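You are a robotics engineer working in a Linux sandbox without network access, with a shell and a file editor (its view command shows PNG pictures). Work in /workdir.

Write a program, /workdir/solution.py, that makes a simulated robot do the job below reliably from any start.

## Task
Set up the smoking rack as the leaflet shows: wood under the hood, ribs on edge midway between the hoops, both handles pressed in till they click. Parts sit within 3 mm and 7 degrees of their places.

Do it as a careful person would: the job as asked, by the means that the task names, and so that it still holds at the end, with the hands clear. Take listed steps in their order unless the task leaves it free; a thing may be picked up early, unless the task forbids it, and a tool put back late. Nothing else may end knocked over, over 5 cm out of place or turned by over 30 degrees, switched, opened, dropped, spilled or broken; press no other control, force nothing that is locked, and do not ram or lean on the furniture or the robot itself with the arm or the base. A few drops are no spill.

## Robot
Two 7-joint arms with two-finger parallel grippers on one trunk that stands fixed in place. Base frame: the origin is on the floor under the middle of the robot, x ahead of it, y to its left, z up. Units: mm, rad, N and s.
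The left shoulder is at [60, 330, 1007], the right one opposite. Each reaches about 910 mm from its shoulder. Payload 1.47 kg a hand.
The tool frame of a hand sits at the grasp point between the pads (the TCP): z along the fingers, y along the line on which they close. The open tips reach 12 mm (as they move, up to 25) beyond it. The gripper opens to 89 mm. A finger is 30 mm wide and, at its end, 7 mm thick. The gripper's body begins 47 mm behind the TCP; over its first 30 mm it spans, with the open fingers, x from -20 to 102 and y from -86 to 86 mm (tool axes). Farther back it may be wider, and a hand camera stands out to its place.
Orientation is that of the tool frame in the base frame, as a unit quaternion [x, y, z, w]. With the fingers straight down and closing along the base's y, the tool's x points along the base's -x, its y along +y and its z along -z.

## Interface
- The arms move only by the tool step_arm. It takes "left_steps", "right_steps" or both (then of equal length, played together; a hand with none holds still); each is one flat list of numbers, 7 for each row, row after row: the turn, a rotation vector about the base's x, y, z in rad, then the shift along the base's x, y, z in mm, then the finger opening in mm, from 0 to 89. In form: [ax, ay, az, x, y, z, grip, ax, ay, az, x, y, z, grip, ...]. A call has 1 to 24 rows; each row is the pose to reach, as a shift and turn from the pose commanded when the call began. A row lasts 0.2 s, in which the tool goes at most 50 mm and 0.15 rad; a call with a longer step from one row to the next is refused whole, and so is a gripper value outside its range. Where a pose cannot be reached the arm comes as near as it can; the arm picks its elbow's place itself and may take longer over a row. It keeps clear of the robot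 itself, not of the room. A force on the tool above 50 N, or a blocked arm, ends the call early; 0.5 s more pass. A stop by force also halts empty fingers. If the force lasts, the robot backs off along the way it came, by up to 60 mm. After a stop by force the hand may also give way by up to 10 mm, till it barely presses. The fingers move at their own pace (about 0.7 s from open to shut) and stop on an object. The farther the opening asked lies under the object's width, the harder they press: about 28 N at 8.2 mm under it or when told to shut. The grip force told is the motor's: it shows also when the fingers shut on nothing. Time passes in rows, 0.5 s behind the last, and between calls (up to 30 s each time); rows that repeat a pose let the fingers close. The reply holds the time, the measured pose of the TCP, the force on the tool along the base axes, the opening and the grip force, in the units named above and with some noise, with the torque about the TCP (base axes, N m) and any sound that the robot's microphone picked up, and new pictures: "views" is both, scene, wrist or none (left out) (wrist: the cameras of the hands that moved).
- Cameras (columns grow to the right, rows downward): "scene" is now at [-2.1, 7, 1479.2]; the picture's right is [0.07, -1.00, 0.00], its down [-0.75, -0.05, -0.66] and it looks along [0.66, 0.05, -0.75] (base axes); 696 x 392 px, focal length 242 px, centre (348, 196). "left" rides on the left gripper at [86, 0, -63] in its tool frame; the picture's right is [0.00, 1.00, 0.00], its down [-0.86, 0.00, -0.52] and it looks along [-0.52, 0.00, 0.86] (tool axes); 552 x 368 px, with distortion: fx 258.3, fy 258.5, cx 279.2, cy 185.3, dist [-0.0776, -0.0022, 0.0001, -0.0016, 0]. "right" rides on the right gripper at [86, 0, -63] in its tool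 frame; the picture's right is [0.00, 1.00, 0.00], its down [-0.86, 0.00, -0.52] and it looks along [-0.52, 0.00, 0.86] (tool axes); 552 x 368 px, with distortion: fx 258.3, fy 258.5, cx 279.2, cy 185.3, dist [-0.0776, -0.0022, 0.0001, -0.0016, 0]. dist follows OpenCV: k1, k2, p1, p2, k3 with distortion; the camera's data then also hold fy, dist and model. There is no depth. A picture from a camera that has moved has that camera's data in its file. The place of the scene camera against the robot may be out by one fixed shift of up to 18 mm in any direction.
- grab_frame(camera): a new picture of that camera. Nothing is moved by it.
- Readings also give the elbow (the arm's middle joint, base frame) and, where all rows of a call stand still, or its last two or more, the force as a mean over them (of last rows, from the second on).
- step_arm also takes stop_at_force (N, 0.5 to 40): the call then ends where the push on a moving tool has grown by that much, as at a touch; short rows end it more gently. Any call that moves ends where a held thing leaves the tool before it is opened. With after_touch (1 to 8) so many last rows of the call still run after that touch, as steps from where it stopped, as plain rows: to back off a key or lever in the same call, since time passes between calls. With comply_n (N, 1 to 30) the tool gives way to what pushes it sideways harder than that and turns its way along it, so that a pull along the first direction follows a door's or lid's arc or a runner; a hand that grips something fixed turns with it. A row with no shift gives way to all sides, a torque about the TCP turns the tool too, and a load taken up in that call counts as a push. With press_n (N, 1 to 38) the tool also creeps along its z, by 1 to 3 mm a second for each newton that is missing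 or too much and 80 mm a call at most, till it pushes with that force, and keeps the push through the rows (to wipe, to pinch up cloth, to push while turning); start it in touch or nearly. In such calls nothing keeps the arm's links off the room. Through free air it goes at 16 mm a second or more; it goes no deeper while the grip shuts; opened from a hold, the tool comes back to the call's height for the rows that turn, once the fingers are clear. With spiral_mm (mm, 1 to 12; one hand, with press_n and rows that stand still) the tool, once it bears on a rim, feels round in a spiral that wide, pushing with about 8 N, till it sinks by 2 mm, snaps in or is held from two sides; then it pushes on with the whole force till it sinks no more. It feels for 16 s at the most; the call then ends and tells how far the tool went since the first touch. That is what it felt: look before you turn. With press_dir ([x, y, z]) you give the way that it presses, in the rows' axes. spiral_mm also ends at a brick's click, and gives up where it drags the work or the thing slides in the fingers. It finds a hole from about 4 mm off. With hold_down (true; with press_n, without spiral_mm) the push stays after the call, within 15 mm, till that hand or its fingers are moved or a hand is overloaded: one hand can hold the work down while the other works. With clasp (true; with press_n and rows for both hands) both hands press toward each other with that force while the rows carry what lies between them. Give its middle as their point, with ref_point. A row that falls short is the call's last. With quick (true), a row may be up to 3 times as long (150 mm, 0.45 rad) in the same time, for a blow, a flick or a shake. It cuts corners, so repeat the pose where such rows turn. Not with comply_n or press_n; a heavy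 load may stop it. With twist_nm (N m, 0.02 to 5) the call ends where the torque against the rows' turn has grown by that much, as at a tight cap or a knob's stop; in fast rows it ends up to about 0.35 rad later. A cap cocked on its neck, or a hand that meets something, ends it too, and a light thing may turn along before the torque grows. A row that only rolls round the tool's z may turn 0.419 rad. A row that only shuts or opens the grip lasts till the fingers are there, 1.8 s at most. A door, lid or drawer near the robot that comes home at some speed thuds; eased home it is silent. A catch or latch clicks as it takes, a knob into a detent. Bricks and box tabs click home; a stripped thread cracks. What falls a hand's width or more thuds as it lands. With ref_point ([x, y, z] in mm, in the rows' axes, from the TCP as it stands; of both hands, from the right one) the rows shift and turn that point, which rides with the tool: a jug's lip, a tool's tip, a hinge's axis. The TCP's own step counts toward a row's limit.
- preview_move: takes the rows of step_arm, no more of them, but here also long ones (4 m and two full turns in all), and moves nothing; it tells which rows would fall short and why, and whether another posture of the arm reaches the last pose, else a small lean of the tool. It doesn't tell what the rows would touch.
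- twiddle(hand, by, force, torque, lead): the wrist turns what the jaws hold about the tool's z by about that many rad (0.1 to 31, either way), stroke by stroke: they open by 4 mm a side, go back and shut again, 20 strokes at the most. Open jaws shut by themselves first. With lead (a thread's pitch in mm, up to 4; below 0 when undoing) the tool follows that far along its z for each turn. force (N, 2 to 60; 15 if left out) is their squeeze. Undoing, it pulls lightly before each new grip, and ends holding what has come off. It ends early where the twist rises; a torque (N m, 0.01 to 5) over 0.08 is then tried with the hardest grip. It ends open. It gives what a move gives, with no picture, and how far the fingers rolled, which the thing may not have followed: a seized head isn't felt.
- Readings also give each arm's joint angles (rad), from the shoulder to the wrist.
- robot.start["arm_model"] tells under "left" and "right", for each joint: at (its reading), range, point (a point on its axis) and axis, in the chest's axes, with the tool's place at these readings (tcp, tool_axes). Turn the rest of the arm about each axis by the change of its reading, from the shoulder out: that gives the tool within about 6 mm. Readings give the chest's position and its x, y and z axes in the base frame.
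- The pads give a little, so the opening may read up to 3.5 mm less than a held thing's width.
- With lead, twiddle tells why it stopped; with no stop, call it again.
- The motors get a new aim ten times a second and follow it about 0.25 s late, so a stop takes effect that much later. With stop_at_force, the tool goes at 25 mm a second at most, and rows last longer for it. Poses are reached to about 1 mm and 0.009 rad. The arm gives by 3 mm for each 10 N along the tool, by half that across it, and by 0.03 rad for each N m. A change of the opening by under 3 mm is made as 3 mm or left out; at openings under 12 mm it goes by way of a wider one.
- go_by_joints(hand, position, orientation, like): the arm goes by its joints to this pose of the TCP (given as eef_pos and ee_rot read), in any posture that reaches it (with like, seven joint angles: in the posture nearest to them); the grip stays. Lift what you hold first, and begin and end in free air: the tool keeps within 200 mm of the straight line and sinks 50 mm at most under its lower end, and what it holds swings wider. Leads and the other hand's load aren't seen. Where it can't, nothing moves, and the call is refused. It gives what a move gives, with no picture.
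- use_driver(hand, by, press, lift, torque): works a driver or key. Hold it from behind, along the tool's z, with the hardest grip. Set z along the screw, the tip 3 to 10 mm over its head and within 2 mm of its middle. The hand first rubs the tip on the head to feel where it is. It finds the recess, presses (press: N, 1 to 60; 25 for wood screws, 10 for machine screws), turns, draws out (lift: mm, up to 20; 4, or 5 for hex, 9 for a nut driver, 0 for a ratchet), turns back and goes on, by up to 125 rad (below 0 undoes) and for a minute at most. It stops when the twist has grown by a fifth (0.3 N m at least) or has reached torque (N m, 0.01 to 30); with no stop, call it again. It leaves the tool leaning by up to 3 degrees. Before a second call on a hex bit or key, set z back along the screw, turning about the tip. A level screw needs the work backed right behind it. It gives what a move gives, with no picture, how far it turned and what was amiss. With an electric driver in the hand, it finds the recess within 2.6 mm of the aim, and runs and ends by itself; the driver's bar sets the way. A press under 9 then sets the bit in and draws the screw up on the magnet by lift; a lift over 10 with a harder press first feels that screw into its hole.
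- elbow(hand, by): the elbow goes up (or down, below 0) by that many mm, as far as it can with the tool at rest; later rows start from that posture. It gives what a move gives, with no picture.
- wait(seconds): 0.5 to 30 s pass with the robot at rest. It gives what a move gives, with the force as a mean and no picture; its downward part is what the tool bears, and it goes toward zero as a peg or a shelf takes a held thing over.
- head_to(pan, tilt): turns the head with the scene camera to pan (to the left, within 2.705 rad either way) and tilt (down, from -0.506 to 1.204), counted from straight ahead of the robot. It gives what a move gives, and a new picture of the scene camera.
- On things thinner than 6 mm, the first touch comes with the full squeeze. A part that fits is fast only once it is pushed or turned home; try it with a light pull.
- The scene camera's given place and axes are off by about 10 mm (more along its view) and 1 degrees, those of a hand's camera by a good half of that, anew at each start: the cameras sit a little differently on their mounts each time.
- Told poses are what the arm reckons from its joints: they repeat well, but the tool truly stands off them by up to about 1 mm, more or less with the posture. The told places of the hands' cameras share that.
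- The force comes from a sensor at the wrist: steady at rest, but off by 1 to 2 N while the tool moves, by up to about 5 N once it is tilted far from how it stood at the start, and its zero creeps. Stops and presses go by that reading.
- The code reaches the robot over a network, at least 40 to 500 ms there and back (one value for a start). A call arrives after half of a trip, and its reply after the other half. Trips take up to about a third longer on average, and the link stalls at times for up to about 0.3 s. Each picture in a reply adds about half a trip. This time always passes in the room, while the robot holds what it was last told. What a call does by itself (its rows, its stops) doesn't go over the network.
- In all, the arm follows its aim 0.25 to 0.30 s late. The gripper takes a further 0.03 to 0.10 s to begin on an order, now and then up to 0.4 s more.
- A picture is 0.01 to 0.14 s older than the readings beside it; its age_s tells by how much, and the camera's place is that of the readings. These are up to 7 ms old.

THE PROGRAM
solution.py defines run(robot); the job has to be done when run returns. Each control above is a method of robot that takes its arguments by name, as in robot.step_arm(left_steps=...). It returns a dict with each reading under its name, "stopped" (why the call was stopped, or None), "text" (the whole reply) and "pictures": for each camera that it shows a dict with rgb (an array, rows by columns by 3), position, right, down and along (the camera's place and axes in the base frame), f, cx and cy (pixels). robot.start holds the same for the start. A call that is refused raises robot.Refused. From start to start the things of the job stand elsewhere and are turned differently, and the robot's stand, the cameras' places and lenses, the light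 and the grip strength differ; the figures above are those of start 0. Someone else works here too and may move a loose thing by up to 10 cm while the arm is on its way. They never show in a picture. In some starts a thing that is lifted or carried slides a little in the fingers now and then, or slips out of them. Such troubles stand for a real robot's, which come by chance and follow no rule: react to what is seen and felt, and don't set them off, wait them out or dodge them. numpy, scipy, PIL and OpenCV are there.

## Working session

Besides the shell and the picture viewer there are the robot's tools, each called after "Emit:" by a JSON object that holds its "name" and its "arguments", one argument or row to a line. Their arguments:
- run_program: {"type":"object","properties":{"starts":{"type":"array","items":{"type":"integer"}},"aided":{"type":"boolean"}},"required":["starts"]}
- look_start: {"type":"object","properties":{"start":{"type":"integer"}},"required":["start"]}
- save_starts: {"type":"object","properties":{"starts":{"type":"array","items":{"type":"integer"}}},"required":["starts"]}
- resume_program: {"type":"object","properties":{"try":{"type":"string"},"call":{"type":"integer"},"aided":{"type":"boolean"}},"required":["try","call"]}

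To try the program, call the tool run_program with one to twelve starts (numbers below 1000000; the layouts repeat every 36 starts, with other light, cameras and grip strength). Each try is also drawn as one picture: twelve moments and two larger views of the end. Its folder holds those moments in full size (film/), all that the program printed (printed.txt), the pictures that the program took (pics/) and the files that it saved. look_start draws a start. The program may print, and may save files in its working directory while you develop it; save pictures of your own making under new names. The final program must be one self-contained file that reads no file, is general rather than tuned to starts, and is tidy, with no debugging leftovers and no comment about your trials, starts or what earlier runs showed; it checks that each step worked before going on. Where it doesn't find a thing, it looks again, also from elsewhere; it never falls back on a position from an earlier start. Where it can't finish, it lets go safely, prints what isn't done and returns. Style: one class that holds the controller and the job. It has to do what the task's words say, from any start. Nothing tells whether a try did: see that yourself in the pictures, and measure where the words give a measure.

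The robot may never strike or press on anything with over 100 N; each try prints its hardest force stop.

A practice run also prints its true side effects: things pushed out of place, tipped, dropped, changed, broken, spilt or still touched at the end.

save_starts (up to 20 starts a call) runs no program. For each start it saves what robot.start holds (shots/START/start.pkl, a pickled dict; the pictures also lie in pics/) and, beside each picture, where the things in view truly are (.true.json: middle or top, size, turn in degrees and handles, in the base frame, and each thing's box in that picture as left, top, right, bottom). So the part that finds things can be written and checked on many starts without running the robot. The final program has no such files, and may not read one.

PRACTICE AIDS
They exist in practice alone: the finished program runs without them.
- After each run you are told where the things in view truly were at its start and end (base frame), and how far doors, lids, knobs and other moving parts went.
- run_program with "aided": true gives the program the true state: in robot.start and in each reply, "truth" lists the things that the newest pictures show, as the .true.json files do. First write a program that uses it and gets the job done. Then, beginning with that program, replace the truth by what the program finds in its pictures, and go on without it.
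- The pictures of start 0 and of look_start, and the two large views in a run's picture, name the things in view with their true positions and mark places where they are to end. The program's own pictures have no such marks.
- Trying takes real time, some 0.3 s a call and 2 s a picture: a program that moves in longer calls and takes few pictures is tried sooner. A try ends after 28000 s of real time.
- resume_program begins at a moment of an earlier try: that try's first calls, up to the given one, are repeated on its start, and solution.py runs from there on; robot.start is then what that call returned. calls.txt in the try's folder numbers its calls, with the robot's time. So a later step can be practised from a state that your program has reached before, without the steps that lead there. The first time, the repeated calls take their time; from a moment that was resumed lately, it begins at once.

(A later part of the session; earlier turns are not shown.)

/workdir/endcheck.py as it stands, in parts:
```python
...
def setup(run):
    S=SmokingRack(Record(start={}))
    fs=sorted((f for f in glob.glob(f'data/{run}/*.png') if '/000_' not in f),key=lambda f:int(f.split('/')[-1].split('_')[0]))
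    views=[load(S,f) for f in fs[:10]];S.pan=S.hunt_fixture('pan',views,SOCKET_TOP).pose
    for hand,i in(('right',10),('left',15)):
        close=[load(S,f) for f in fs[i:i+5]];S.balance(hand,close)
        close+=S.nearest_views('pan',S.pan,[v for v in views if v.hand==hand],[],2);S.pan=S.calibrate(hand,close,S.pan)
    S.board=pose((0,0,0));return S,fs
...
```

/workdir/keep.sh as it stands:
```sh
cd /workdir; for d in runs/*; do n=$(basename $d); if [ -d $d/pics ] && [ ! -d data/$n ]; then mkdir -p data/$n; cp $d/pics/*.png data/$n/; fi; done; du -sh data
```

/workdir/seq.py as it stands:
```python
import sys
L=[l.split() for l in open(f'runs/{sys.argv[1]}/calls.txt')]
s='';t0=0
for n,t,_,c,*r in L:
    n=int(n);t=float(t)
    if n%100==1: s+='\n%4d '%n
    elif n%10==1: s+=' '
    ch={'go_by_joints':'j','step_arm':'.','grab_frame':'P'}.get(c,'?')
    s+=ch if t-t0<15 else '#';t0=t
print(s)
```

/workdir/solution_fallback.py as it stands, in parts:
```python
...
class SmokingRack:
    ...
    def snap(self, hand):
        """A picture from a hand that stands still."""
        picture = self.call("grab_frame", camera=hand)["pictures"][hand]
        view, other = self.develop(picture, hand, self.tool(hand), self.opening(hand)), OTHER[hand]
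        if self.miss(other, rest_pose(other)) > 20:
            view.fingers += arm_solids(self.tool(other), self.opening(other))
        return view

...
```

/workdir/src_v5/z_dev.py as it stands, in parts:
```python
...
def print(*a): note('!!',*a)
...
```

View /workdir/wood_a.png

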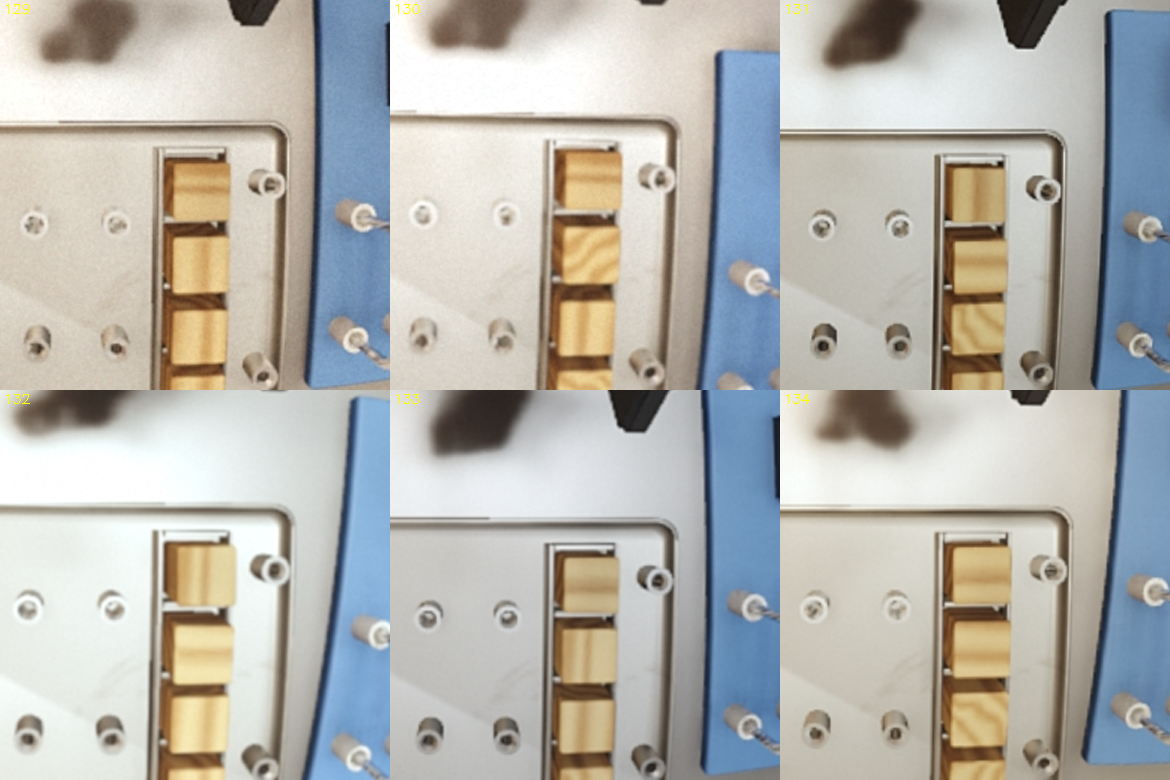

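Emit:
{"name": "run_program", "arguments": {
  "starts": [135,136,137,138,139,140,141,142,143,144,145,146],
  "aided": false
}}

```text
start 135: the program ran to its end; ended at 1670 s after 905 calls; force stops 0; side effects: smoke handle1 on the floor; picture: runs/037_start135/film.png
truly, at the start (base frame, mm): smoking pan middle [722.0, -127.0, 749.0], turned -93.0 degrees; hickory chunk middle [533.0, -415.0, 760.0], turned -59.0 degrees; hickory chunk middle [558.0, -235.0, 754.0], turned 106.0 degrees; hickory chunk middle [655.0, -587.0, 760.0], turned -153.0 degrees; hickory chunk middle [758.0, -593.0, 759.0], turned -170.0 degrees; smoke hood middle [595.0, 184.0, 768.0], turned -3.0 degrees; wire hoop middle [709.0, 73.0, 775.0], turned -93.0 degrees; wire hoop middle [712.0, 109.0, 775.0], turned -93.0 degrees; wire hoop middle [714.0, 145.0, 775.0], turned -93.0 degrees; wire hoop middle [716.0, 181.0, 775.0], turned -93.0 degrees; wire hoop middle [718.0, 217.0, 775.0], turned -93.0 degrees; rib portion middle [713.0, -348.0, 779.0], turned -90.0 degrees; rib portion middle [710.0, -410.0, 779.0], turned -92.0 degrees; rib portion middle [708.0, -471.0, 779.0], turned -94.0 degrees; rib portion middle [705.0, -533.0, 779.0], turned -96.0 degrees; carrying handle middle [720.0, 258.0, 794.0], turned -93.0 degrees
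truly, at the end (base frame, mm): smoking pan middle [717.0, -127.0, 749.0], turned -93.0 degrees; smoke hood middle [723.0, -24.0, 763.0], turned -93.0 degrees; wire hoop middle [713.0, -197.0, 770.0], turned -93.0 degrees; wire hoop middle [710.0, -240.0, 770.0], turned -93.0 degrees; wire hoop middle [716.0, -153.0, 770.0], turned -93.0 degrees; wire hoop middle [718.0, -109.0, 770.0], turned -94.0 degrees; wire hoop middle [720.0, -65.0, 770.0], turned -93.0 degrees; rib portion middle [719.0, -87.0, 774.0], turned -94.0 degrees; rib portion middle [716.0, -130.0, 774.0], turned -93.0 degrees; rib portion middle [715.0, -174.0, 774.0], turned -93.0 degrees; rib portion middle [711.0, -220.0, 774.0], turned -93.0 degrees; carrying handle middle [720.0, 258.0, 794.0], turned -93.0 degrees; carrying handle middle [-405.0, 449.0, 11.0], turned 77.0 degrees; rib board middle [669.0, -439.0, 745.0], turned -92.0 degrees; hoop board middle [670.0, 189.0, 752.0], turned -93.0 degrees
chunk: it isn't where it was seen
hoop: it slipped out
rib: the arm was stopped on its way
rib: the arm was stopped on its way
handle: the arm was stopped on its way
Stopped, as a handle isn't to be found.
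Not done: handle.

start 136: the program ran to its end; ended at 1309 s after 901 calls; force stops 0; side effects: none; picture: runs/037_start136/film.png
truly, at the start (base frame, mm): smoking pan middle [685.0, 36.0, 749.0], turned -86.0 degrees; hickory chunk middle [625.0, -160.0, 764.0], turned 17.0 degrees; hickory chunk middle [553.0, -54.0, 754.0], turned -152.0 degrees; hickory chunk middle [632.0, -378.0, 764.0], turned -48.0 degrees; hickory chunk middle [826.0, -390.0, 760.0], turned -61.0 degrees; smoke hood middle [557.0, 346.0, 768.0], turned -2.0 degrees; wire hoop middle [673.0, 237.0, 775.0], turned -92.0 degrees; wire hoop middle [675.0, 273.0, 775.0], turned -92.0 degrees; wire hoop middle [676.0, 309.0, 775.0], turned -92.0 degrees; wire hoop middle [678.0, 345.0, 775.0], turned -92.0 degrees; wire hoop middle [679.0, 381.0, 775.0], turned -92.0 degrees; rib portion middle [715.0, -184.0, 779.0], turned -84.0 degrees; rib portion middle [633.0, -255.0, 779.0], turned 87.0 degrees; rib portion middle [724.0, -308.0, 779.0], turned -88.0 degrees; rib portion middle [728.0, -370.0, 779.0], turned -90.0 degrees; carrying handle middle [681.0, 423.0, 794.0], turned -92.0 degrees
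truly, at the end (base frame, mm): smoking pan middle [677.0, 38.0, 749.0], turned -87.0 degrees; smoke hood middle [671.0, 141.0, 763.0], turned -87.0 degrees; wire hoop middle [681.0, -31.0, 770.0], turned -87.0 degrees; wire hoop middle [683.0, -75.0, 770.0], turned -86.0 degrees; wire hoop middle [676.0, 56.0, 770.0], turned -87.0 degrees; wire hoop middle [678.0, 13.0, 770.0], turned -86.0 degrees; wire hoop middle [673.0, 100.0, 770.0], turned -87.0 degrees; rib portion middle [683.0, -54.0, 774.0], turned -87.0 degrees; rib portion middle [679.0, -9.0, 774.0], turned 93.0 degrees; rib portion middle [677.0, 35.0, 774.0], turned -87.0 degrees; rib portion middle [675.0, 78.0, 774.0], turned -86.0 degrees; carrying handle middle [669.0, 184.0, 789.0], turned -87.0 degrees; carrying handle middle [685.0, -107.0, 789.0], turned -87.0 degrees; hoop board middle [633.0, 353.0, 752.0], turned -92.0 degrees; rib board middle [682.0, -280.0, 745.0], turned -86.0 degrees
hood: it isn't where it was seen
The rack is set up.

start 137: the program ran to its end; ended at 1502 s after 892 calls; force stops 0; side effects: none; picture: runs/037_start137/film.png
truly, at the start (base frame, mm): smoking pan middle [708.0, 14.0, 749.0], turned -85.0 degrees; hickory chunk middle [554.0, -25.0, 754.0], turned -138.0 degrees; hickory chunk middle [565.0, -91.0, 754.0], turned -152.0 degrees; hickory chunk middle [651.0, -457.0, 760.0], turned 148.0 degrees; hickory chunk middle [580.0, -363.0, 759.0], turned 178.0 degrees; smoke hood middle [585.0, 310.0, 768.0], turned -13.0 degrees; wire hoop middle [713.0, 215.0, 775.0], turned -89.0 degrees; wire hoop middle [712.0, 251.0, 775.0], turned -89.0 degrees; wire hoop middle [711.0, 287.0, 775.0], turned -89.0 degrees; wire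 hoop middle [711.0, 323.0, 775.0], turned -89.0 degrees; wire hoop middle [710.0, 359.0, 775.0], turned -89.0 degrees; rib portion middle [611.0, -211.0, 779.0], turned -74.0 degrees; rib portion middle [748.0, -268.0, 779.0], turned -85.0 degrees; rib portion middle [735.0, -336.0, 779.0], turned 87.0 degrees; rib portion middle [759.0, -391.0, 779.0], turned -89.0 degrees; carrying handle middle [709.0, 401.0, 794.0], turned -89.0 degrees
truly, at the end (base frame, mm): smoking pan middle [702.0, 15.0, 749.0], turned -85.0 degrees; smoke hood middle [693.0, 118.0, 763.0], turned -85.0 degrees; wire hoop middle [701.0, 33.0, 770.0], turned -85.0 degrees; wire hoop middle [708.0, -54.0, 770.0], turned -85.0 degrees; wire hoop middle [705.0, -10.0, 770.0], turned -85.0 degrees; wire hoop middle [712.0, -98.0, 770.0], turned -85.0 degrees; wire hoop middle [697.0, 77.0, 770.0], turned -85.0 degrees; rib portion middle [711.0, -77.0, 774.0], turned -85.0 degrees; rib portion middle [706.0, -32.0, 774.0], turned -85.0 degrees; rib portion middle [702.0, 12.0, 774.0], turned 95.0 degrees; rib portion middle [699.0, 54.0, 774.0], turned -85.0 degrees; carrying handle middle [715.0, -130.0, 789.0], turned -85.0 degrees; carrying handle middle [690.0, 161.0, 789.0], turned -85.0 degrees; hoop board middle [665.0, 328.0, 752.0], turned -89.0 degrees; rib board middle [711.0, -302.0, 745.0], turned -85.0 degrees
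chunk: it isn't where it was seen
The rack is set up.

start 138: the program ran to its end; ended at 1682 s after 774 calls; force stops 0; side effects: none; picture: runs/037_start138/film.png
truly, at the start (base frame, mm): smoking pan middle [737.0, -98.0, 749.0], turned -86.0 degrees; hickory chunk middle [661.0, -359.0, 764.0], turned -139.0 degrees; hickory chunk middle [579.0, -385.0, 760.0], turned -122.0 degrees; hickory chunk middle [869.0, -362.0, 754.0], turned -68.0 degrees; hickory chunk middle [878.0, -446.0, 754.0], turned -108.0 degrees; smoke hood middle [606.0, 208.0, 768.0], turned 1.0 degrees; wire hoop middle [728.0, 106.0, 775.0], turned -89.0 degrees; wire hoop middle [728.0, 142.0, 775.0], turned -89.0 degrees; wire hoop middle [727.0, 178.0, 775.0], turned -89.0 degrees; wire hoop middle [726.0, 214.0, 775.0], turned -89.0 degrees; wire hoop middle [726.0, 250.0, 775.0], turned -89.0 degrees; rib portion middle [754.0, -316.0, 779.0], turned -84.0 degrees; rib portion middle [759.0, -378.0, 779.0], turned -86.0 degrees; rib portion middle [764.0, -440.0, 779.0], turned -88.0 degrees; rib portion middle [701.0, -514.0, 779.0], turned -87.0 degrees; carrying handle middle [725.0, 292.0, 794.0], turned -89.0 degrees
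truly, at the end (base frame, mm): smoking pan middle [734.0, -98.0, 749.0], turned -87.0 degrees; smoke hood middle [729.0, 6.0, 763.0], turned 93.0 degrees; wire hoop middle [741.0, -212.0, 770.0], turned -87.0 degrees; wire hoop middle [738.0, -169.0, 770.0], turned -86.0 degrees; wire hoop middle [736.0, -124.0, 770.0], turned -87.0 degrees; wire hoop middle [770.0, 277.0, 753.0], turned 64.0 degrees; wire hoop middle [733.0, -80.0, 770.0], turned -87.0 degrees; rib portion middle [754.0, -316.0, 779.0], turned -84.0 degrees; rib portion middle [759.0, -378.0, 779.0], turned -86.0 degrees; rib portion middle [764.0, -440.0, 779.0], turned -88.0 degrees; rib portion middle [701.0, -514.0, 779.0], turned -87.0 degrees; carrying handle middle [734.0, 271.0, 794.0], turned -93.0 degrees; carrying handle middle [736.0, 315.0, 794.0], turned -93.0 degrees; rib board middle [721.0, -412.0, 745.0], turned -86.0 degrees; hoop board middle [685.0, 202.0, 752.0], turned -93.0 degrees
hoop: the arm was stopped on its way
hoop: no hand could get at it
hoop: no hand could get at it
hoop: the fingers didn't close on it squarely
hoop: no hand could get at it
hoop: no hand could get at it
hoop: no hand could get at it
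hoop: no hand could get at it
hoop: no hand could get at it
hoop: no hand could get at it
hoop: no hand could get at it
Stopped, as a hoop won't go into its place.
Not done: hoop, rib, handle.

start 139: the program ran to its end; ended at 1500 s after 921 calls; force stops 0; side effects: none; picture: runs/037_start139/film.png
truly, at the start (base frame, mm): smoking pan middle [669.0, -88.0, 749.0], turned -81.0 degrees; hickory chunk middle [533.0, -166.0, 754.0], turned -150.0 degrees; hickory chunk middle [561.0, -393.0, 764.0], turned 94.0 degrees; hickory chunk middle [806.0, -405.0, 761.0], turned 146.0 degrees; hickory chunk middle [660.0, -569.0, 754.0], turned -87.0 degrees; smoke hood middle [552.0, 211.0, 768.0], turned 4.0 degrees; wire hoop middle [680.0, 117.0, 775.0], turned -86.0 degrees; wire hoop middle [677.0, 152.0, 775.0], turned -86.0 degrees; wire hoop middle [674.0, 188.0, 775.0], turned -86.0 degrees; wire hoop middle [672.0, 224.0, 775.0], turned -86.0 degrees; wire hoop middle [669.0, 260.0, 775.0], turned -86.0 degrees; rib portion middle [706.0, -306.0, 779.0], turned -84.0 degrees; rib portion middle [710.0, -367.0, 779.0], turned -86.0 degrees; rib portion middle [715.0, -429.0, 779.0], turned -88.0 degrees; rib portion middle [733.0, -494.0, 779.0], turned -116.0 degrees; carrying handle middle [666.0, 302.0, 794.0], turned -86.0 degrees
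truly, at the end (base frame, mm): smoking pan middle [662.0, -88.0, 749.0], turned -82.0 degrees; smoke hood middle [647.0, 15.0, 763.0], turned 98.0 degrees; wire hoop middle [678.0, -201.0, 770.0], turned -82.0 degrees; wire hoop middle [672.0, -157.0, 770.0], turned -82.0 degrees; wire hoop middle [659.0, -70.0, 770.0], turned -82.0 degrees; wire hoop middle [666.0, -113.0, 770.0], turned -82.0 degrees; wire hoop middle [653.0, -26.0, 770.0], turned -82.0 degrees; rib portion middle [669.0, -135.0, 774.0], turned -82.0 degrees; rib portion middle [662.0, -92.0, 774.0], turned -82.0 degrees; rib portion middle [656.0, -48.0, 774.0], turned -82.0 degrees; rib portion middle [675.0, -179.0, 774.0], turned -82.0 degrees; carrying handle middle [642.0, 57.0, 789.0], turned -82.0 degrees; carrying handle middle [682.0, -232.0, 789.0], turned -82.0 degrees; rib board middle [673.0, -401.0, 745.0], turned -86.0 degrees; hoop board middle [626.0, 227.0, 752.0], turned -86.0 degrees
chunk: it isn't in its place
The rack is set up.

start 140: the program ran to its end; ended at 1580 s after 944 calls; force stops 0; side effects: none; picture: runs/037_start140/film.png
truly, at the start (base frame, mm): smoking pan middle [706.0, 20.0, 749.0], turned -91.0 degrees; hickory chunk middle [511.0, -232.0, 760.0], turned 72.0 degrees; hickory chunk middle [615.0, -202.0, 764.0], turned -143.0 degrees; hickory chunk middle [538.0, -341.0, 764.0], turned -48.0 degrees; hickory chunk middle [520.0, -432.0, 754.0], turned 101.0 degrees; smoke hood middle [613.0, 326.0, 768.0], turned -2.0 degrees; wire hoop middle [730.0, 218.0, 775.0], turned -92.0 degrees; wire hoop middle [731.0, 254.0, 775.0], turned -92.0 degrees; wire hoop middle [732.0, 290.0, 775.0], turned -92.0 degrees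; wire hoop middle [734.0, 326.0, 775.0], turned -92.0 degrees; wire hoop middle [735.0, 362.0, 775.0], turned -92.0 degrees; rib portion middle [703.0, -187.0, 779.0], turned -105.0 degrees; rib portion middle [685.0, -261.0, 779.0], turned -93.0 degrees; rib portion middle [703.0, -315.0, 779.0], turned 91.0 degrees; rib portion middle [679.0, -385.0, 779.0], turned -97.0 degrees; carrying handle middle [736.0, 404.0, 794.0], turned -92.0 degrees
truly, at the end (base frame, mm): smoking pan middle [699.0, 22.0, 749.0], turned -92.0 degrees; smoke hood middle [704.0, 125.0, 763.0], turned -92.0 degrees; wire hoop middle [696.0, -92.0, 770.0], turned -91.0 degrees; wire hoop middle [697.0, -48.0, 770.0], turned -92.0 degrees; wire hoop middle [700.0, 40.0, 770.0], turned -92.0 degrees; wire hoop middle [699.0, -4.0, 770.0], turned -92.0 degrees; wire hoop middle [701.0, 84.0, 770.0], turned -92.0 degrees; rib portion middle [696.0, -70.0, 774.0], turned -92.0 degrees; rib portion middle [699.0, 18.0, 774.0], turned -91.0 degrees; rib portion middle [701.0, 62.0, 774.0], turned 88.0 degrees; rib portion middle [698.0, -26.0, 774.0], turned -92.0 degrees; carrying handle middle [695.0, -124.0, 789.0], turned -92.0 degrees; carrying handle middle [704.0, 168.0, 789.0], turned -92.0 degrees; rib board middle [643.0, -290.0, 745.0], turned -93.0 degrees; hoop board middle [688.0, 333.0, 752.0], turned -92.0 degrees
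hoop: the arm was stopped on its way
handle: the arm was stopped on its way
The rack is set up.

start 141: the program ran to its end; ended at 1538 s after 885 calls; force stops 0; side effects: none; picture: runs/037_start141/film.png
truly, at the start (base frame, mm): smoking pan middle [713.0, -74.0, 749.0], turned -97.0 degrees; hickory chunk middle [553.0, -93.0, 754.0], turned 22.0 degrees; hickory chunk middle [483.0, -365.0, 760.0], turned 111.0 degrees; hickory chunk middle [764.0, -288.0, 760.0], turned -71.0 degrees; hickory chunk middle [739.0, -532.0, 759.0], turned -70.0 degrees; smoke hood middle [614.0, 260.0, 768.0], turned -12.0 degrees; wire hoop middle [711.0, 134.0, 775.0], turned -102.0 degrees; wire hoop middle [718.0, 169.0, 775.0], turned -102.0 degrees; wire hoop middle [726.0, 204.0, 775.0], turned -102.0 degrees; wire hoop middle [733.0, 240.0, 775.0], turned -102.0 degrees; wire hoop middle [740.0, 275.0, 775.0], turned -102.0 degrees; rib portion middle [668.0, -287.0, 779.0], turned -93.0 degrees; rib portion middle [640.0, -350.0, 779.0], turned 62.0 degrees; rib portion middle [657.0, -410.0, 779.0], turned -97.0 degrees; rib portion middle [652.0, -472.0, 779.0], turned -99.0 degrees; carrying handle middle [749.0, 316.0, 794.0], turned -102.0 degrees
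truly, at the end (base frame, mm): smoking pan middle [707.0, -73.0, 749.0], turned -98.0 degrees; smoke hood middle [722.0, 30.0, 763.0], turned -98.0 degrees; wire hoop middle [692.0, -186.0, 770.0], turned -97.0 degrees; wire hoop middle [698.0, -142.0, 770.0], turned -98.0 degrees; wire hoop middle [704.0, -98.0, 770.0], turned -98.0 degrees; wire hoop middle [709.0, -55.0, 770.0], turned -98.0 degrees; wire hoop middle [715.0, -11.0, 770.0], turned -98.0 degrees; rib portion middle [712.0, -33.0, 774.0], turned -98.0 degrees; rib portion middle [695.0, -164.0, 774.0], turned 82.0 degrees; rib portion middle [706.0, -76.0, 774.0], turned -98.0 degrees; rib portion middle [700.0, -119.0, 774.0], turned -98.0 degrees; carrying handle middle [727.0, 72.0, 789.0], turned -98.0 degrees; carrying handle middle [687.0, -217.0, 789.0], turned -98.0 degrees; rib board middle [620.0, -376.0, 745.0], turned -95.0 degrees; hoop board middle [690.0, 255.0, 752.0], turned -102.0 degrees
The rack is set up.

start 142: the program ran to its end; ended at 1399 s after 883 calls; force stops 0; side effects: none; picture: runs/037_start142/film.png
truly, at the start (base frame, mm): smoking pan middle [712.0, 7.0, 749.0], turned -93.0 degrees; hickory chunk middle [569.0, -26.0, 754.0], turned -104.0 degrees; hickory chunk middle [557.0, -262.0, 764.0], turned 89.0 degrees; hickory chunk middle [660.0, -455.0, 754.0], turned -17.0 degrees; hickory chunk middle [523.0, -374.0, 760.0], turned -144.0 degrees; smoke hood middle [611.0, 331.0, 768.0], turned 0.0 degrees; wire hoop middle [708.0, 206.0, 775.0], turned -95.0 degrees; wire hoop middle [711.0, 242.0, 775.0], turned -95.0 degrees; wire hoop middle [714.0, 278.0, 775.0], turned -95.0 degrees; wire hoop middle [717.0, 314.0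, 775.0], turned -95.0 degrees; wire hoop middle [720.0, 350.0, 775.0], turned -95.0 degrees; rib portion middle [739.0, -202.0, 779.0], turned 71.0 degrees; rib portion middle [703.0, -276.0, 779.0], turned -92.0 degrees; rib portion middle [612.0, -344.0, 779.0], turned 12.0 degrees; rib portion middle [698.0, -400.0, 779.0], turned -96.0 degrees; carrying handle middle [724.0, 392.0, 794.0], turned -95.0 degrees
truly, at the end (base frame, mm): smoking pan middle [705.0, 9.0, 749.0], turned -94.0 degrees; smoke hood middle [712.0, 113.0, 763.0], turned -94.0 degrees; wire hoop middle [706.0, 28.0, 770.0], turned -94.0 degrees; wire hoop middle [697.0, -104.0, 770.0], turned -94.0 degrees; wire hoop middle [703.0, -17.0, 770.0], turned -94.0 degrees; wire hoop middle [700.0, -60.0, 770.0], turned -94.0 degrees; wire hoop middle [709.0, 72.0, 770.0], turned -94.0 degrees; rib portion middle [702.0, -38.0, 774.0], turned 86.0 degrees; rib portion middle [707.0, 49.0, 774.0], turned -94.0 degrees; rib portion middle [699.0, -83.0, 774.0], turned 86.0 degrees; rib portion middle [705.0, 6.0, 774.0], turned -94.0 degrees; carrying handle middle [715.0, 155.0, 789.0], turned -94.0 degrees; carrying handle middle [695.0, -136.0, 789.0], turned -94.0 degrees; hoop board middle [672.0, 324.0, 752.0], turned -95.0 degrees; rib board middle [662.0, -306.0, 745.0], turned -92.0 degrees
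The rack is set up.

start 143: the program ran to its end; ended at 1853 s after 981 calls; force stops 0; side effects: none; picture: runs/037_start143/film.png
truly, at the start (base frame, mm): smoking pan middle [702.0, -140.0, 749.0], turned -96.0 degrees; hickory chunk middle [541.0, -226.0, 754.0], turned -95.0 degrees; hickory chunk middle [655.0, -376.0, 764.0], turned -153.0 degrees; hickory chunk middle [514.0, -590.0, 759.0], turned 109.0 degrees; hickory chunk middle [805.0, -507.0, 754.0], turned 81.0 degrees; smoke hood middle [605.0, 167.0, 768.0], turned -1.0 degrees; wire hoop middle [724.0, 61.0, 775.0], turned -91.0 degrees; wire hoop middle [724.0, 97.0, 775.0], turned -91.0 degrees; wire hoop middle [725.0, 133.0, 775.0], turned -91.0 degrees; wire hoop middle [725.0, 169.0, 775.0], turned -91.0 degrees; wire hoop middle [726.0, 205.0, 775.0], turned -91.0 degrees; rib portion middle [537.0, -334.0, 779.0], turned -147.0 degrees; rib portion middle [692.0, -426.0, 779.0], turned -92.0 degrees; rib portion middle [690.0, -487.0, 779.0], turned -94.0 degrees; rib portion middle [689.0, -549.0, 779.0], turned -96.0 degrees; carrying handle middle [727.0, 247.0, 794.0], turned -91.0 degrees
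truly, at the end (base frame, mm): smoking pan middle [695.0, -139.0, 749.0], turned -96.0 degrees; smoke hood middle [707.0, -35.0, 763.0], turned -96.0 degrees; wire hoop middle [683.0, -252.0, 770.0], turned -96.0 degrees; wire hoop middle [688.0, -208.0, 770.0], turned -96.0 degrees; wire hoop middle [697.0, -121.0, 770.0], turned -96.0 degrees; wire hoop middle [693.0, -165.0, 770.0], turned -96.0 degrees; wire hoop middle [702.0, -77.0, 770.0], turned -96.0 degrees; rib portion middle [686.0, -231.0, 774.0], turned -96.0 degrees; rib portion middle [699.0, -99.0, 774.0], turned -96.0 degrees; rib portion middle [694.0, -143.0, 774.0], turned -96.0 degrees; rib portion middle [691.0, -187.0, 774.0], turned -96.0 degrees; carrying handle middle [711.0, 6.0, 789.0], turned -96.0 degrees; carrying handle middle [680.0, -284.0, 789.0], turned -96.0 degrees; rib board middle [651.0, -455.0, 745.0], turned -92.0 degrees; hoop board middle [680.0, 175.0, 752.0], turned -91.0 degrees
chunk: it isn't in its place
The rack is set up.

start 144: the program ran to its end; ended at 1606 s after 991 calls; force stops 0; side effects: none; picture: runs/037_start144/film.png
truly, at the start (base frame, mm): smoking pan middle [688.0, 145.0, 749.0], turned -84.0 degrees; hickory chunk middle [532.0, -148.0, 754.0], turned 95.0 degrees; hickory chunk middle [545.0, -34.0, 754.0], turned -48.0 degrees; hickory chunk middle [835.0, -146.0, 754.0], turned -107.0 degrees; hickory chunk middle [846.0, -253.0, 754.0], turned 173.0 degrees; smoke hood middle [564.0, 433.0, 768.0], turned 11.0 degrees; wire hoop middle [702.0, 353.0, 775.0], turned -79.0 degrees; wire hoop middle [695.0, 389.0, 775.0], turned -79.0 degrees; wire hoop middle [688.0, 424.0, 775.0], turned -79.0 degrees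; wire hoop middle [681.0, 460.0, 775.0], turned -79.0 degrees; wire hoop middle [675.0, 495.0, 775.0], turned -79.0 degrees; rib portion middle [538.0, 91.0, 769.0], turned 1.0 degrees; rib portion middle [720.0, -132.0, 779.0], turned -83.0 degrees; rib portion middle [778.0, -196.0, 779.0], turned -93.0 degrees; rib portion middle [734.0, -255.0, 779.0], turned -87.0 degrees; carrying handle middle [667.0, 536.0, 794.0], turned -79.0 degrees
truly, at the end (base frame, mm): smoking pan middle [680.0, 147.0, 749.0], turned -85.0 degrees; smoke hood middle [671.0, 249.0, 763.0], turned 95.0 degrees; wire hoop middle [687.0, 77.0, 770.0], turned -85.0 degrees; wire hoop middle [683.0, 121.0, 770.0], turned -85.0 degrees; wire hoop middle [679.0, 164.0, 770.0], turned -85.0 degrees; wire hoop middle [691.0, 33.0, 770.0], turned -84.0 degrees; wire hoop middle [675.0, 208.0, 770.0], turned -85.0 degrees; rib portion middle [677.0, 185.0, 774.0], turned 95.0 degrees; rib portion middle [688.0, 54.0, 774.0], turned -85.0 degrees; rib portion middle [685.0, 98.0, 774.0], turned -85.0 degrees; rib portion middle [681.0, 143.0, 774.0], turned -84.0 degrees; carrying handle middle [667.0, 292.0, 789.0], turned -85.0 degrees; carrying handle middle [694.0, 1.0, 789.0], turned -85.0 degrees; hoop board middle [636.0, 457.0, 752.0], turned -79.0 degrees; rib board middle [684.0, -167.0, 745.0], turned -83.0 degrees
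The rack is set up.

start 145: the program ran to its end; ended at 1505 s after 939 calls; force stops 0; side effects: none; picture: runs/037_start145/film.png
truly, at the start (base frame, mm): smoking pan middle [706.0, -5.0, 749.0], turned -90.0 degrees; hickory chunk middle [547.0, -99.0, 754.0], turned 147.0 degrees; hickory chunk middle [572.0, -267.0, 764.0], turned -136.0 degrees; hickory chunk middle [578.0, -384.0, 764.0], turned -84.0 degrees; hickory chunk middle [617.0, -491.0, 754.0], turned -173.0 degrees; smoke hood middle [589.0, 292.0, 768.0], turned -1.0 degrees; wire hoop middle [708.0, 187.0, 775.0], turned -91.0 degrees; wire hoop middle [709.0, 223.0, 775.0], turned -91.0 degrees; wire hoop middle [709.0, 259.0, 775.0], turned -91.0 degrees; wire hoop middle [710.0, 295.0, 775.0], turned -91.0 degrees; wire hoop middle [710.0, 331.0, 775.0], turned -91.0 degrees; rib portion middle [733.0, -203.0, 779.0], turned -89.0 degrees; rib portion middle [698.0, -298.0, 779.0], turned -91.0 degrees; rib portion middle [697.0, -360.0, 779.0], turned -93.0 degrees; rib portion middle [696.0, -422.0, 779.0], turned -95.0 degrees; carrying handle middle [711.0, 373.0, 794.0], turned -91.0 degrees
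truly, at the end (base frame, mm): smoking pan middle [699.0, -4.0, 749.0], turned -90.0 degrees; smoke hood middle [699.0, 100.0, 763.0], turned -90.0 degrees; wire hoop middle [699.0, -30.0, 770.0], turned -90.0 degrees; wire hoop middle [699.0, -74.0, 770.0], turned -90.0 degrees; wire hoop middle [699.0, 14.0, 770.0], turned -90.0 degrees; wire hoop middle [699.0, -118.0, 770.0], turned -90.0 degrees; wire hoop middle [699.0, 58.0, 770.0], turned -90.0 degrees; rib portion middle [699.0, -9.0, 774.0], turned -90.0 degrees; rib portion middle [698.0, 36.0, 774.0], turned -90.0 degrees; rib portion middle [700.0, -52.0, 774.0], turned -90.0 degrees; rib portion middle [700.0, -96.0, 774.0], turned -90.0 degrees; carrying handle middle [699.0, 142.0, 789.0], turned -90.0 degrees; carrying handle middle [700.0, -150.0, 789.0], turned -90.0 degrees; rib board middle [657.0, -328.0, 745.0], turned -91.0 degrees; hoop board middle [664.0, 302.0, 752.0], turned -91.0 degrees
The rack is set up.

start 146: the program ran to its end; ended at 1536 s after 951 calls; force stops 0; side effects: none; picture: runs/037_start146/film.png
truly, at the start (base frame, mm): smoking pan middle [702.0, -110.0, 749.0], turned -101.0 degrees; hickory chunk middle [560.0, -133.0, 754.0], turned -122.0 degrees; hickory chunk middle [540.0, -209.0, 754.0], turned 37.0 degrees; hickory chunk middle [530.0, -473.0, 764.0], turned -172.0 degrees; hickory chunk middle [773.0, -407.0, 759.0], turned 98.0 degrees; smoke hood middle [628.0, 205.0, 768.0], turned -7.0 degrees; wire hoop middle [736.0, 88.0, 775.0], turned -97.0 degrees; wire hoop middle [740.0, 124.0, 775.0], turned -97.0 degrees; wire hoop middle [744.0, 159.0, 775.0], turned -97.0 degrees; wire hoop middle [748.0, 195.0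, 775.0], turned -97.0 degrees; wire hoop middle [753.0, 231.0, 775.0], turned -97.0 degrees; rib portion middle [681.0, -332.0, 779.0], turned -95.0 degrees; rib portion middle [611.0, -378.0, 779.0], turned 68.0 degrees; rib portion middle [667.0, -455.0, 779.0], turned -99.0 degrees; rib portion middle [659.0, -516.0, 779.0], turned -101.0 degrees; carrying handle middle [758.0, 273.0, 794.0], turned -97.0 degrees
truly, at the end (base frame, mm): smoking pan middle [694.0, -107.0, 749.0], turned -102.0 degrees; smoke hood middle [715.0, -5.0, 763.0], turned -102.0 degrees; wire hoop middle [670.0, -218.0, 770.0], turned -102.0 degrees; wire hoop middle [698.0, -89.0, 770.0], turned -102.0 degrees; wire hoop middle [689.0, -132.0, 770.0], turned -102.0 degrees; wire hoop middle [679.0, -175.0, 770.0], turned -102.0 degrees; wire hoop middle [707.0, -46.0, 770.0], turned -102.0 degrees; rib portion middle [700.0, -66.0, 774.0], turned -102.0 degrees; rib portion middle [675.0, -197.0, 774.0], turned 77.0 degrees; rib portion middle [693.0, -110.0, 774.0], turned -102.0 degrees; rib portion middle [682.0, -152.0, 774.0], turned -102.0 degrees; carrying handle middle [724.0, 36.0, 789.0], turned -102.0 degrees; carrying handle middle [664.0, -250.0, 789.0], turned -102.0 degrees; rib board middle [631.0, -419.0, 745.0], turned -97.0 degrees; hoop board middle [704.0, 206.0, 752.0], turned -97.0 degrees
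chunk: it isn't where it was seen
rib: it isn't in its place
rib: it isn't in its place
rib: it isn't in its place
rib: it isn't in its place
The rack is set up.
```

```bash
cd /workdir && md5sum solution.py && sh keep.sh && python3 seq.py 037_start135; python3 seq.py 037_start138; python3 seq.py 037_start146; ls runs/037_start135/film
```

```text
b748b800c2269c16e7ae96f17bfaf36b  solution.py
2.6G	data

   1 jjjPjPjPjP jPjjPjPjPj PjP#PjjPjj PjjPjPjj.P jPjjPjjPjP #jjPjP.j.. P..jj.PjP. jj...P.P.. .jj.Pj.P.. .....j.j.P
 101 j.PjPjP.j. .P.P...j.P j.P......j .j.PjPj.Pj P.j..P..P. ..j.Pj.P.. .....j.j.P jPjPjP.jj. ....P.P... jjj.Pj.P..
 201 .....j.j.P jPjj.P.j.P ..j.....P. P...jj.Pj. P.......j. j.PjP.jj.P .j.P..j... .P.P....jj PjPjPjPjj. .P.j.P..j.
 301 ...P....P. ..j.Pj.P.j jjj.P..... ..P.jjj.P. jjj.P....j .j.PjP.j.P .j.P..j... ..P.P...j. Pj.P.jjj.P .......P.j
 401 jj.P.jjj.P ....j.j.Pj P.j.P.j.P. .j..P..P.. .j.Pj.P.jj j.P....... P.jjj.P.jj j.P....j.j j.PjPjj.P. j.P..j....
 501 P.P...j.Pj .P.j.P.... ...P.j.P.j .P....jj.P jP.j.P.j.P ..j....P.. ..P...j.Pj .P.j.P.... ...P.j.P.j .P....jj.P
 601 jP.jjPjP.j ....P..P.. .j.Pj.P... ....jj.PjP jPjP.j...P ....P...jj j.PjPjPjPj .P.j.P..j. P..P...j.P j.P.......
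 701 jj.PjPjPjP .j....P... .P...j.Pj. P.......jj .PjPjPjP.j .P....P... jj.PjPjPjP #PjP.j.P.. .P...j.Pj. P.......jj
 801 .PjPjj.P.j .P..j....P ....P...jj j.PjPjPjP# PjPjPjPjP# jPjPjPjPjP #jPjPjPjPj P#jPjPjPjP jP#jPjPjPj PjP#jPjPjP
 901 jPjP#

   1 jjjPjPjPjP jPjjPjPjPj PjP#PjjPjj PjjPjPjjPj PjjPjjPjP# jjPjP.j..P ....P...jj j.Pj.P.... ...j.j.PjP jPjP.j...P
 101 ..P...jjj. Pj.P...... .j.j.PjPjP jP.j...P.P ...j.Pj.P. ...j.j.PjP jPjP.j.... .P.P...j.P j.P....... j.j.PjPjj.
 201 P.j.P..j.. P....P...j j.Pj.P.... .P.j.P.... ...j.j.PjP .jj.P.j.P. .j..P..P.. .jj.Pj.P.j jj.P...... .P.jjj.P.j
 301 jj.P....j. j.PjP.j.P. j.P..j..P. .P...j.Pj. P.jjj.P... ....P.jjj. P.jjjj.P.. ..j.jj.PjP jj.P.j.P.. jj.....P.P
 401 ...j.Pj.P. j.P....... P.j.P.j.P. ...j.j.PjP .j.P.j.P.. j..P...P.. .jj.PjPjPj P#.P.j.P.. j.....P.P. ..j.Pj.P.j
 501 .P.......P .j.P.j.P.. ..jj.Pj.P. j.P.j.P.j. P.j.P#jj.P .j.P.j.P.j .P..jjj... ....jj.PjP jPjP#PjPjP jPjP#.P.j.
 601 P.j.P.j.P. .j........ ...jj.PjPj PjP#.P.j.P .j.P.j.P#j j.P.j.P.j. P.j.P..jjj .......jj. PjPjPjP#.P .j.P.j.P.j
 701 .P#jj.P.j. P.j.P.j.P# jj.P.j.P.j .P.j.P#jj. P.j.P.j.P. j.P#jj.P.j .P.j.P.j.P #j

   1 jjjPjPjPjP jPjjPjPjPj PjP#PjjPjj PjjPjPjjPj PjjPjjPjP# PjP.j...P. P...j.Pj.P .......j.j .PjP.jjPjP .j...P.P..
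 101 .j.Pj.P... ....j.j.Pj PjjPjP.j.. P....P...j .Pj.P..... ..j.j.PjP. jjPjP.j... P..jj.PjP. j.....P... .P...j.Pj.
 201 P.......j. j.PjPjjP.j .P..j..... P....P...j j.Pj.P.... ...j.j.PjP .jj.P.j.P. .j..P.P... j.Pj.P.j.P .......P.j
 301 jj.P.jjj.P ....j.j.Pj Pjj.P.j.P. .j.....P.. P...j.Pj.P .j.P...... .P.j.P.j.P ....j.j.Pj P.j.P.j.P. .j.....P..
 401 ..P...j.Pj .P.j.P.... ...P.jjjj. P.jjjj.P.. ..j.j.PjP. j.P.j.P..j .....P.P.. .j.Pj.P.j. P.......P. jjjj.P.jjj
 501 j.P....jj. PjP.j.P.j. P..j....P. ..P...j.Pj .P.j.P.... ..P.jjjjjj .P.jjjj.P. ...jj.Pj.P .jjPjP.j.. ..P.P...j.
 601 Pj.P...... .jj.PjPjjP jPjPjP.j.. ..P....P.. .j.Pj.P... ....jj.PjP .jjPjP.j.. .P...P.... .....j.PjP jPjP.j....
 701 P....P...j .Pj.P..... ..jj.PjPjj PjPjPjP.j. P.P...j.Pj .P.......j j.PjPjjPjP .j.P.P.... .....j.PjP jj.P.j.P..
 801 j.P.P...j. Pj.P.j.P.. ........j. j..P.j.P.j .P.j.P..j. ...P.P...j .Pj.P.jjjj .P........ ..jj..P.j. P.jj.P.j.P
 901 .j.P.j.P.j .P.j.P.j.P .j.P.j.P.j .P.j.P.j.P .jj.P.j.P. j
00_0s.png
01_47s.png
02_136s.png
03_188s.png
04_264s.png
05_412s.png
06_571s.png
07_874s.png
08_1022s.png
09_1197s.png
10_1494s.png
11_1670s.png
```

View /workdir/runs/037_start135/film.png

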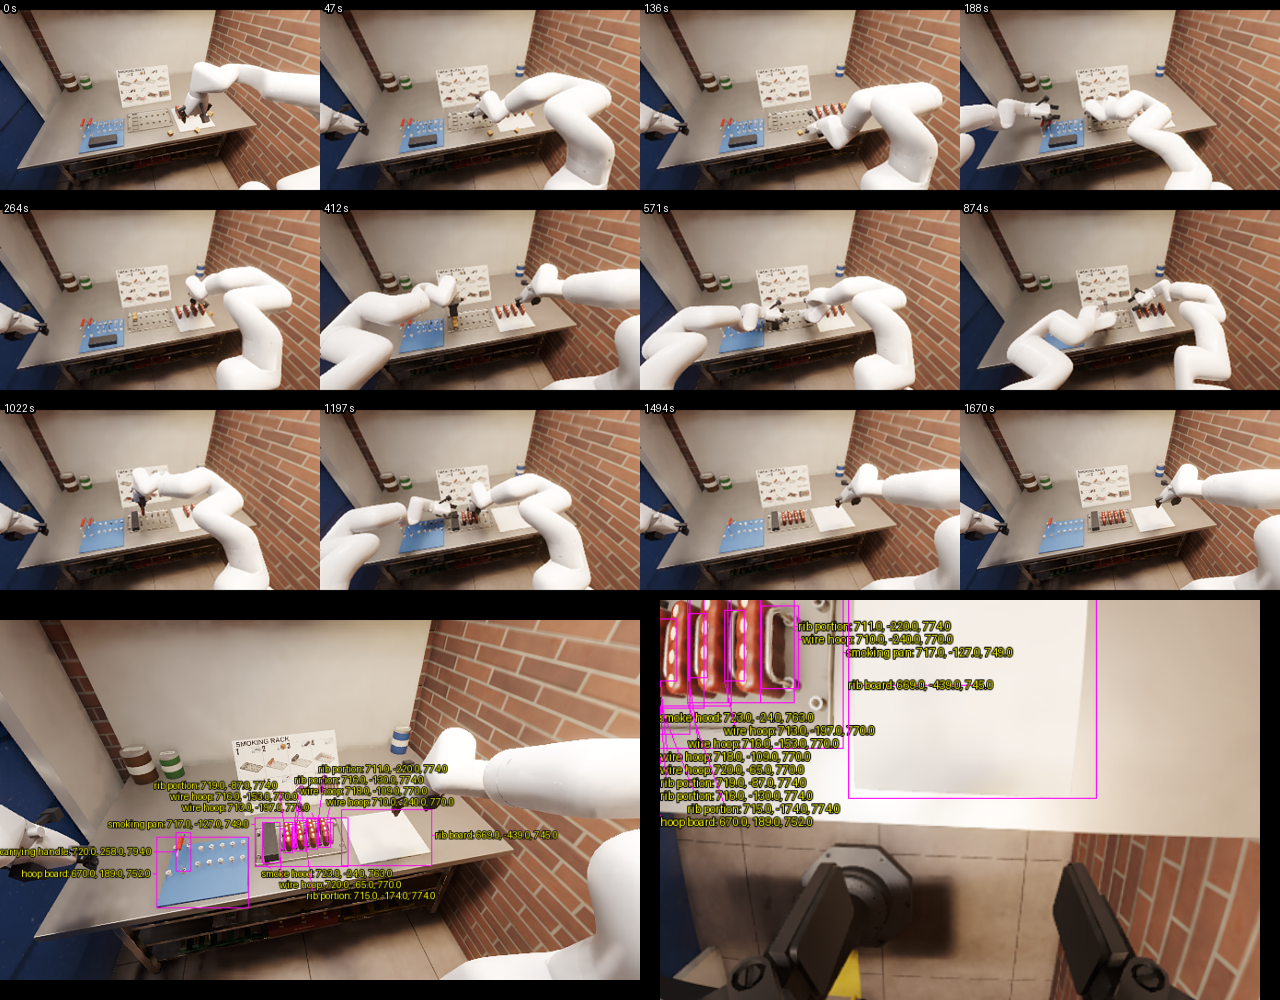

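View /workdir/runs/037_start138/film.png

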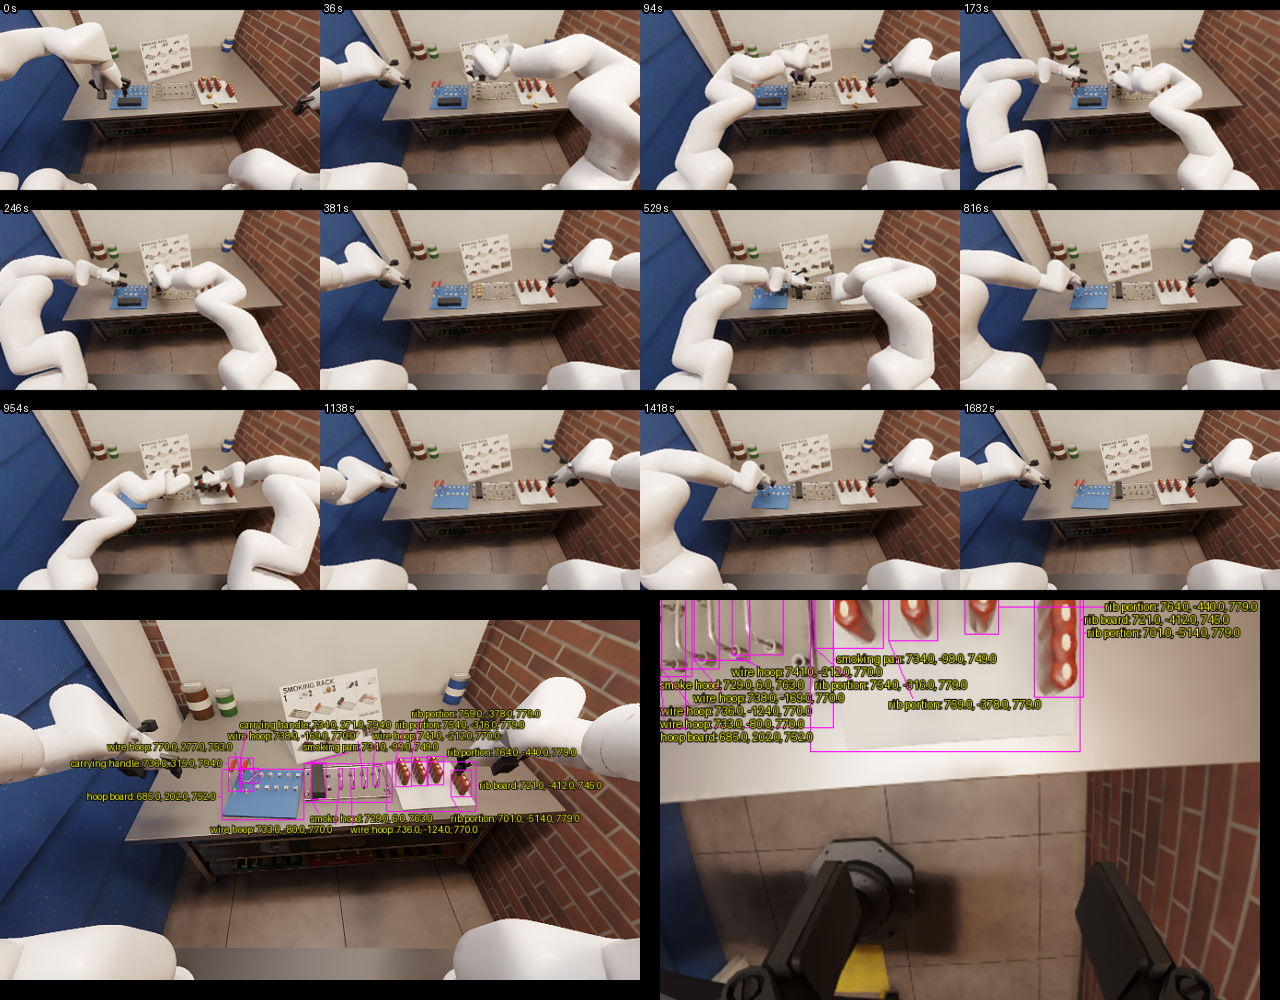

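```bash
cd /workdir && cat mont.py; sed -n 812,836p runs/037_start135/calls.txt | tr '\n' ';'; echo; cat > pix.py <<'E'
"""pix.py run call,call,... out : montage of the pictures taken at these calls."""
import sys,glob,cv2,numpy as np
run=sys.argv[1]
calls=[int(l.split()[0]) for l in open(f'runs/{run}/calls.txt') if 'grab_frame' in l]
fs=sorted((f for f in glob.glob(f'data/{run}/*.png') if '/000_' not in f),key=lambda f:int(f.split('/')[-1].split('_')[0]))
F=dict(zip(calls[-len(fs):],fs));T=[]
for a in sys.argv[2].split(','):
    lo,hi=(list(map(int,a.split('-')))*2)[:2]
    for n in F:
        if lo<=n<=hi:
            im=cv2.imread(F[n])[::-1,::-1].copy();cv2.putText(im,'%d %s'%(n,F[n].split('/')[-1]),(3,15),0,.55,(0,255,255),1);T.append(im)
while len(T)%3: T.append(0*T[0])
cv2.imwrite(sys.argv[3],np.vstack([np.hstack(T[i:i+3]) for i in range(0,len(T),3)]));print(len(calls),len(fs),len(T))
E
python3 pix.py 037_start135 808-843 m1.png; python3 pix.py 037_start138 448-461,553,559,577-583 m2.png
```

```text
import sys,cv2,numpy as np
def mont(files,dst,cols=2,s=1.6,flip=True):
    ims=[]
    for f in files:
        im=cv2.imread(f) if isinstance(f,str) else f.copy()
        if flip: im=im[::-1,::-1].copy()
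        im=cv2.resize(im,None,fx=s,fy=s,interpolation=cv2.INTER_CUBIC)
        if isinstance(f,str): cv2.putText(im,f.split('/')[-1][:-4],(5,18),0,.6,(0,255,255),2)
        ims.append(im)
    h=max(i.shape[0] for i in ims);w=max(i.shape[1] for i in ims)
    ims=[cv2.copyMakeBorder(i,0,h-i.shape[0],0,w-i.shape[1],0) for i in ims]
    while len(ims)%cols: ims.append(np.zeros_like(ims[0]))
    cv2.imwrite(dst,np.vstack([np.hstack(ims[i:i+cols]) for i in range(0,len(ims),cols)]))
if __name__=='__main__':
    a=sys.argv;mont(a[4:],a[1],int(a[2]),float(a[3]))
812 1338.1 s grab_frame;813 1340.5 s step_arm;814 1341.5 s step_arm;815 1342.9 s go_by_joints;816 1344.8 s step_arm;817 1346.1 s step_arm;818 1347.4 s step_arm;819 1348.8 s step_arm;820 1349.0 s grab_frame;821 1351.6 s step_arm;822 1352.9 s step_arm;823 1354.2 s step_arm;824 1355.5 s step_arm;825 1355.7 s grab_frame;826 1357.8 s step_arm;827 1359.9 s step_arm;828 1361.2 s step_arm;829 1362.0 s go_by_joints;830 1363.6 s go_by_joints;831 1365.6 s go_by_joints;832 1367.7 s step_arm;833 1367.9 s grab_frame;834 1370.0 s go_by_joints;835 1370.2 s grab_frame;836 1371.9 s go_by_joints;
217 217 12
175 175 6
```

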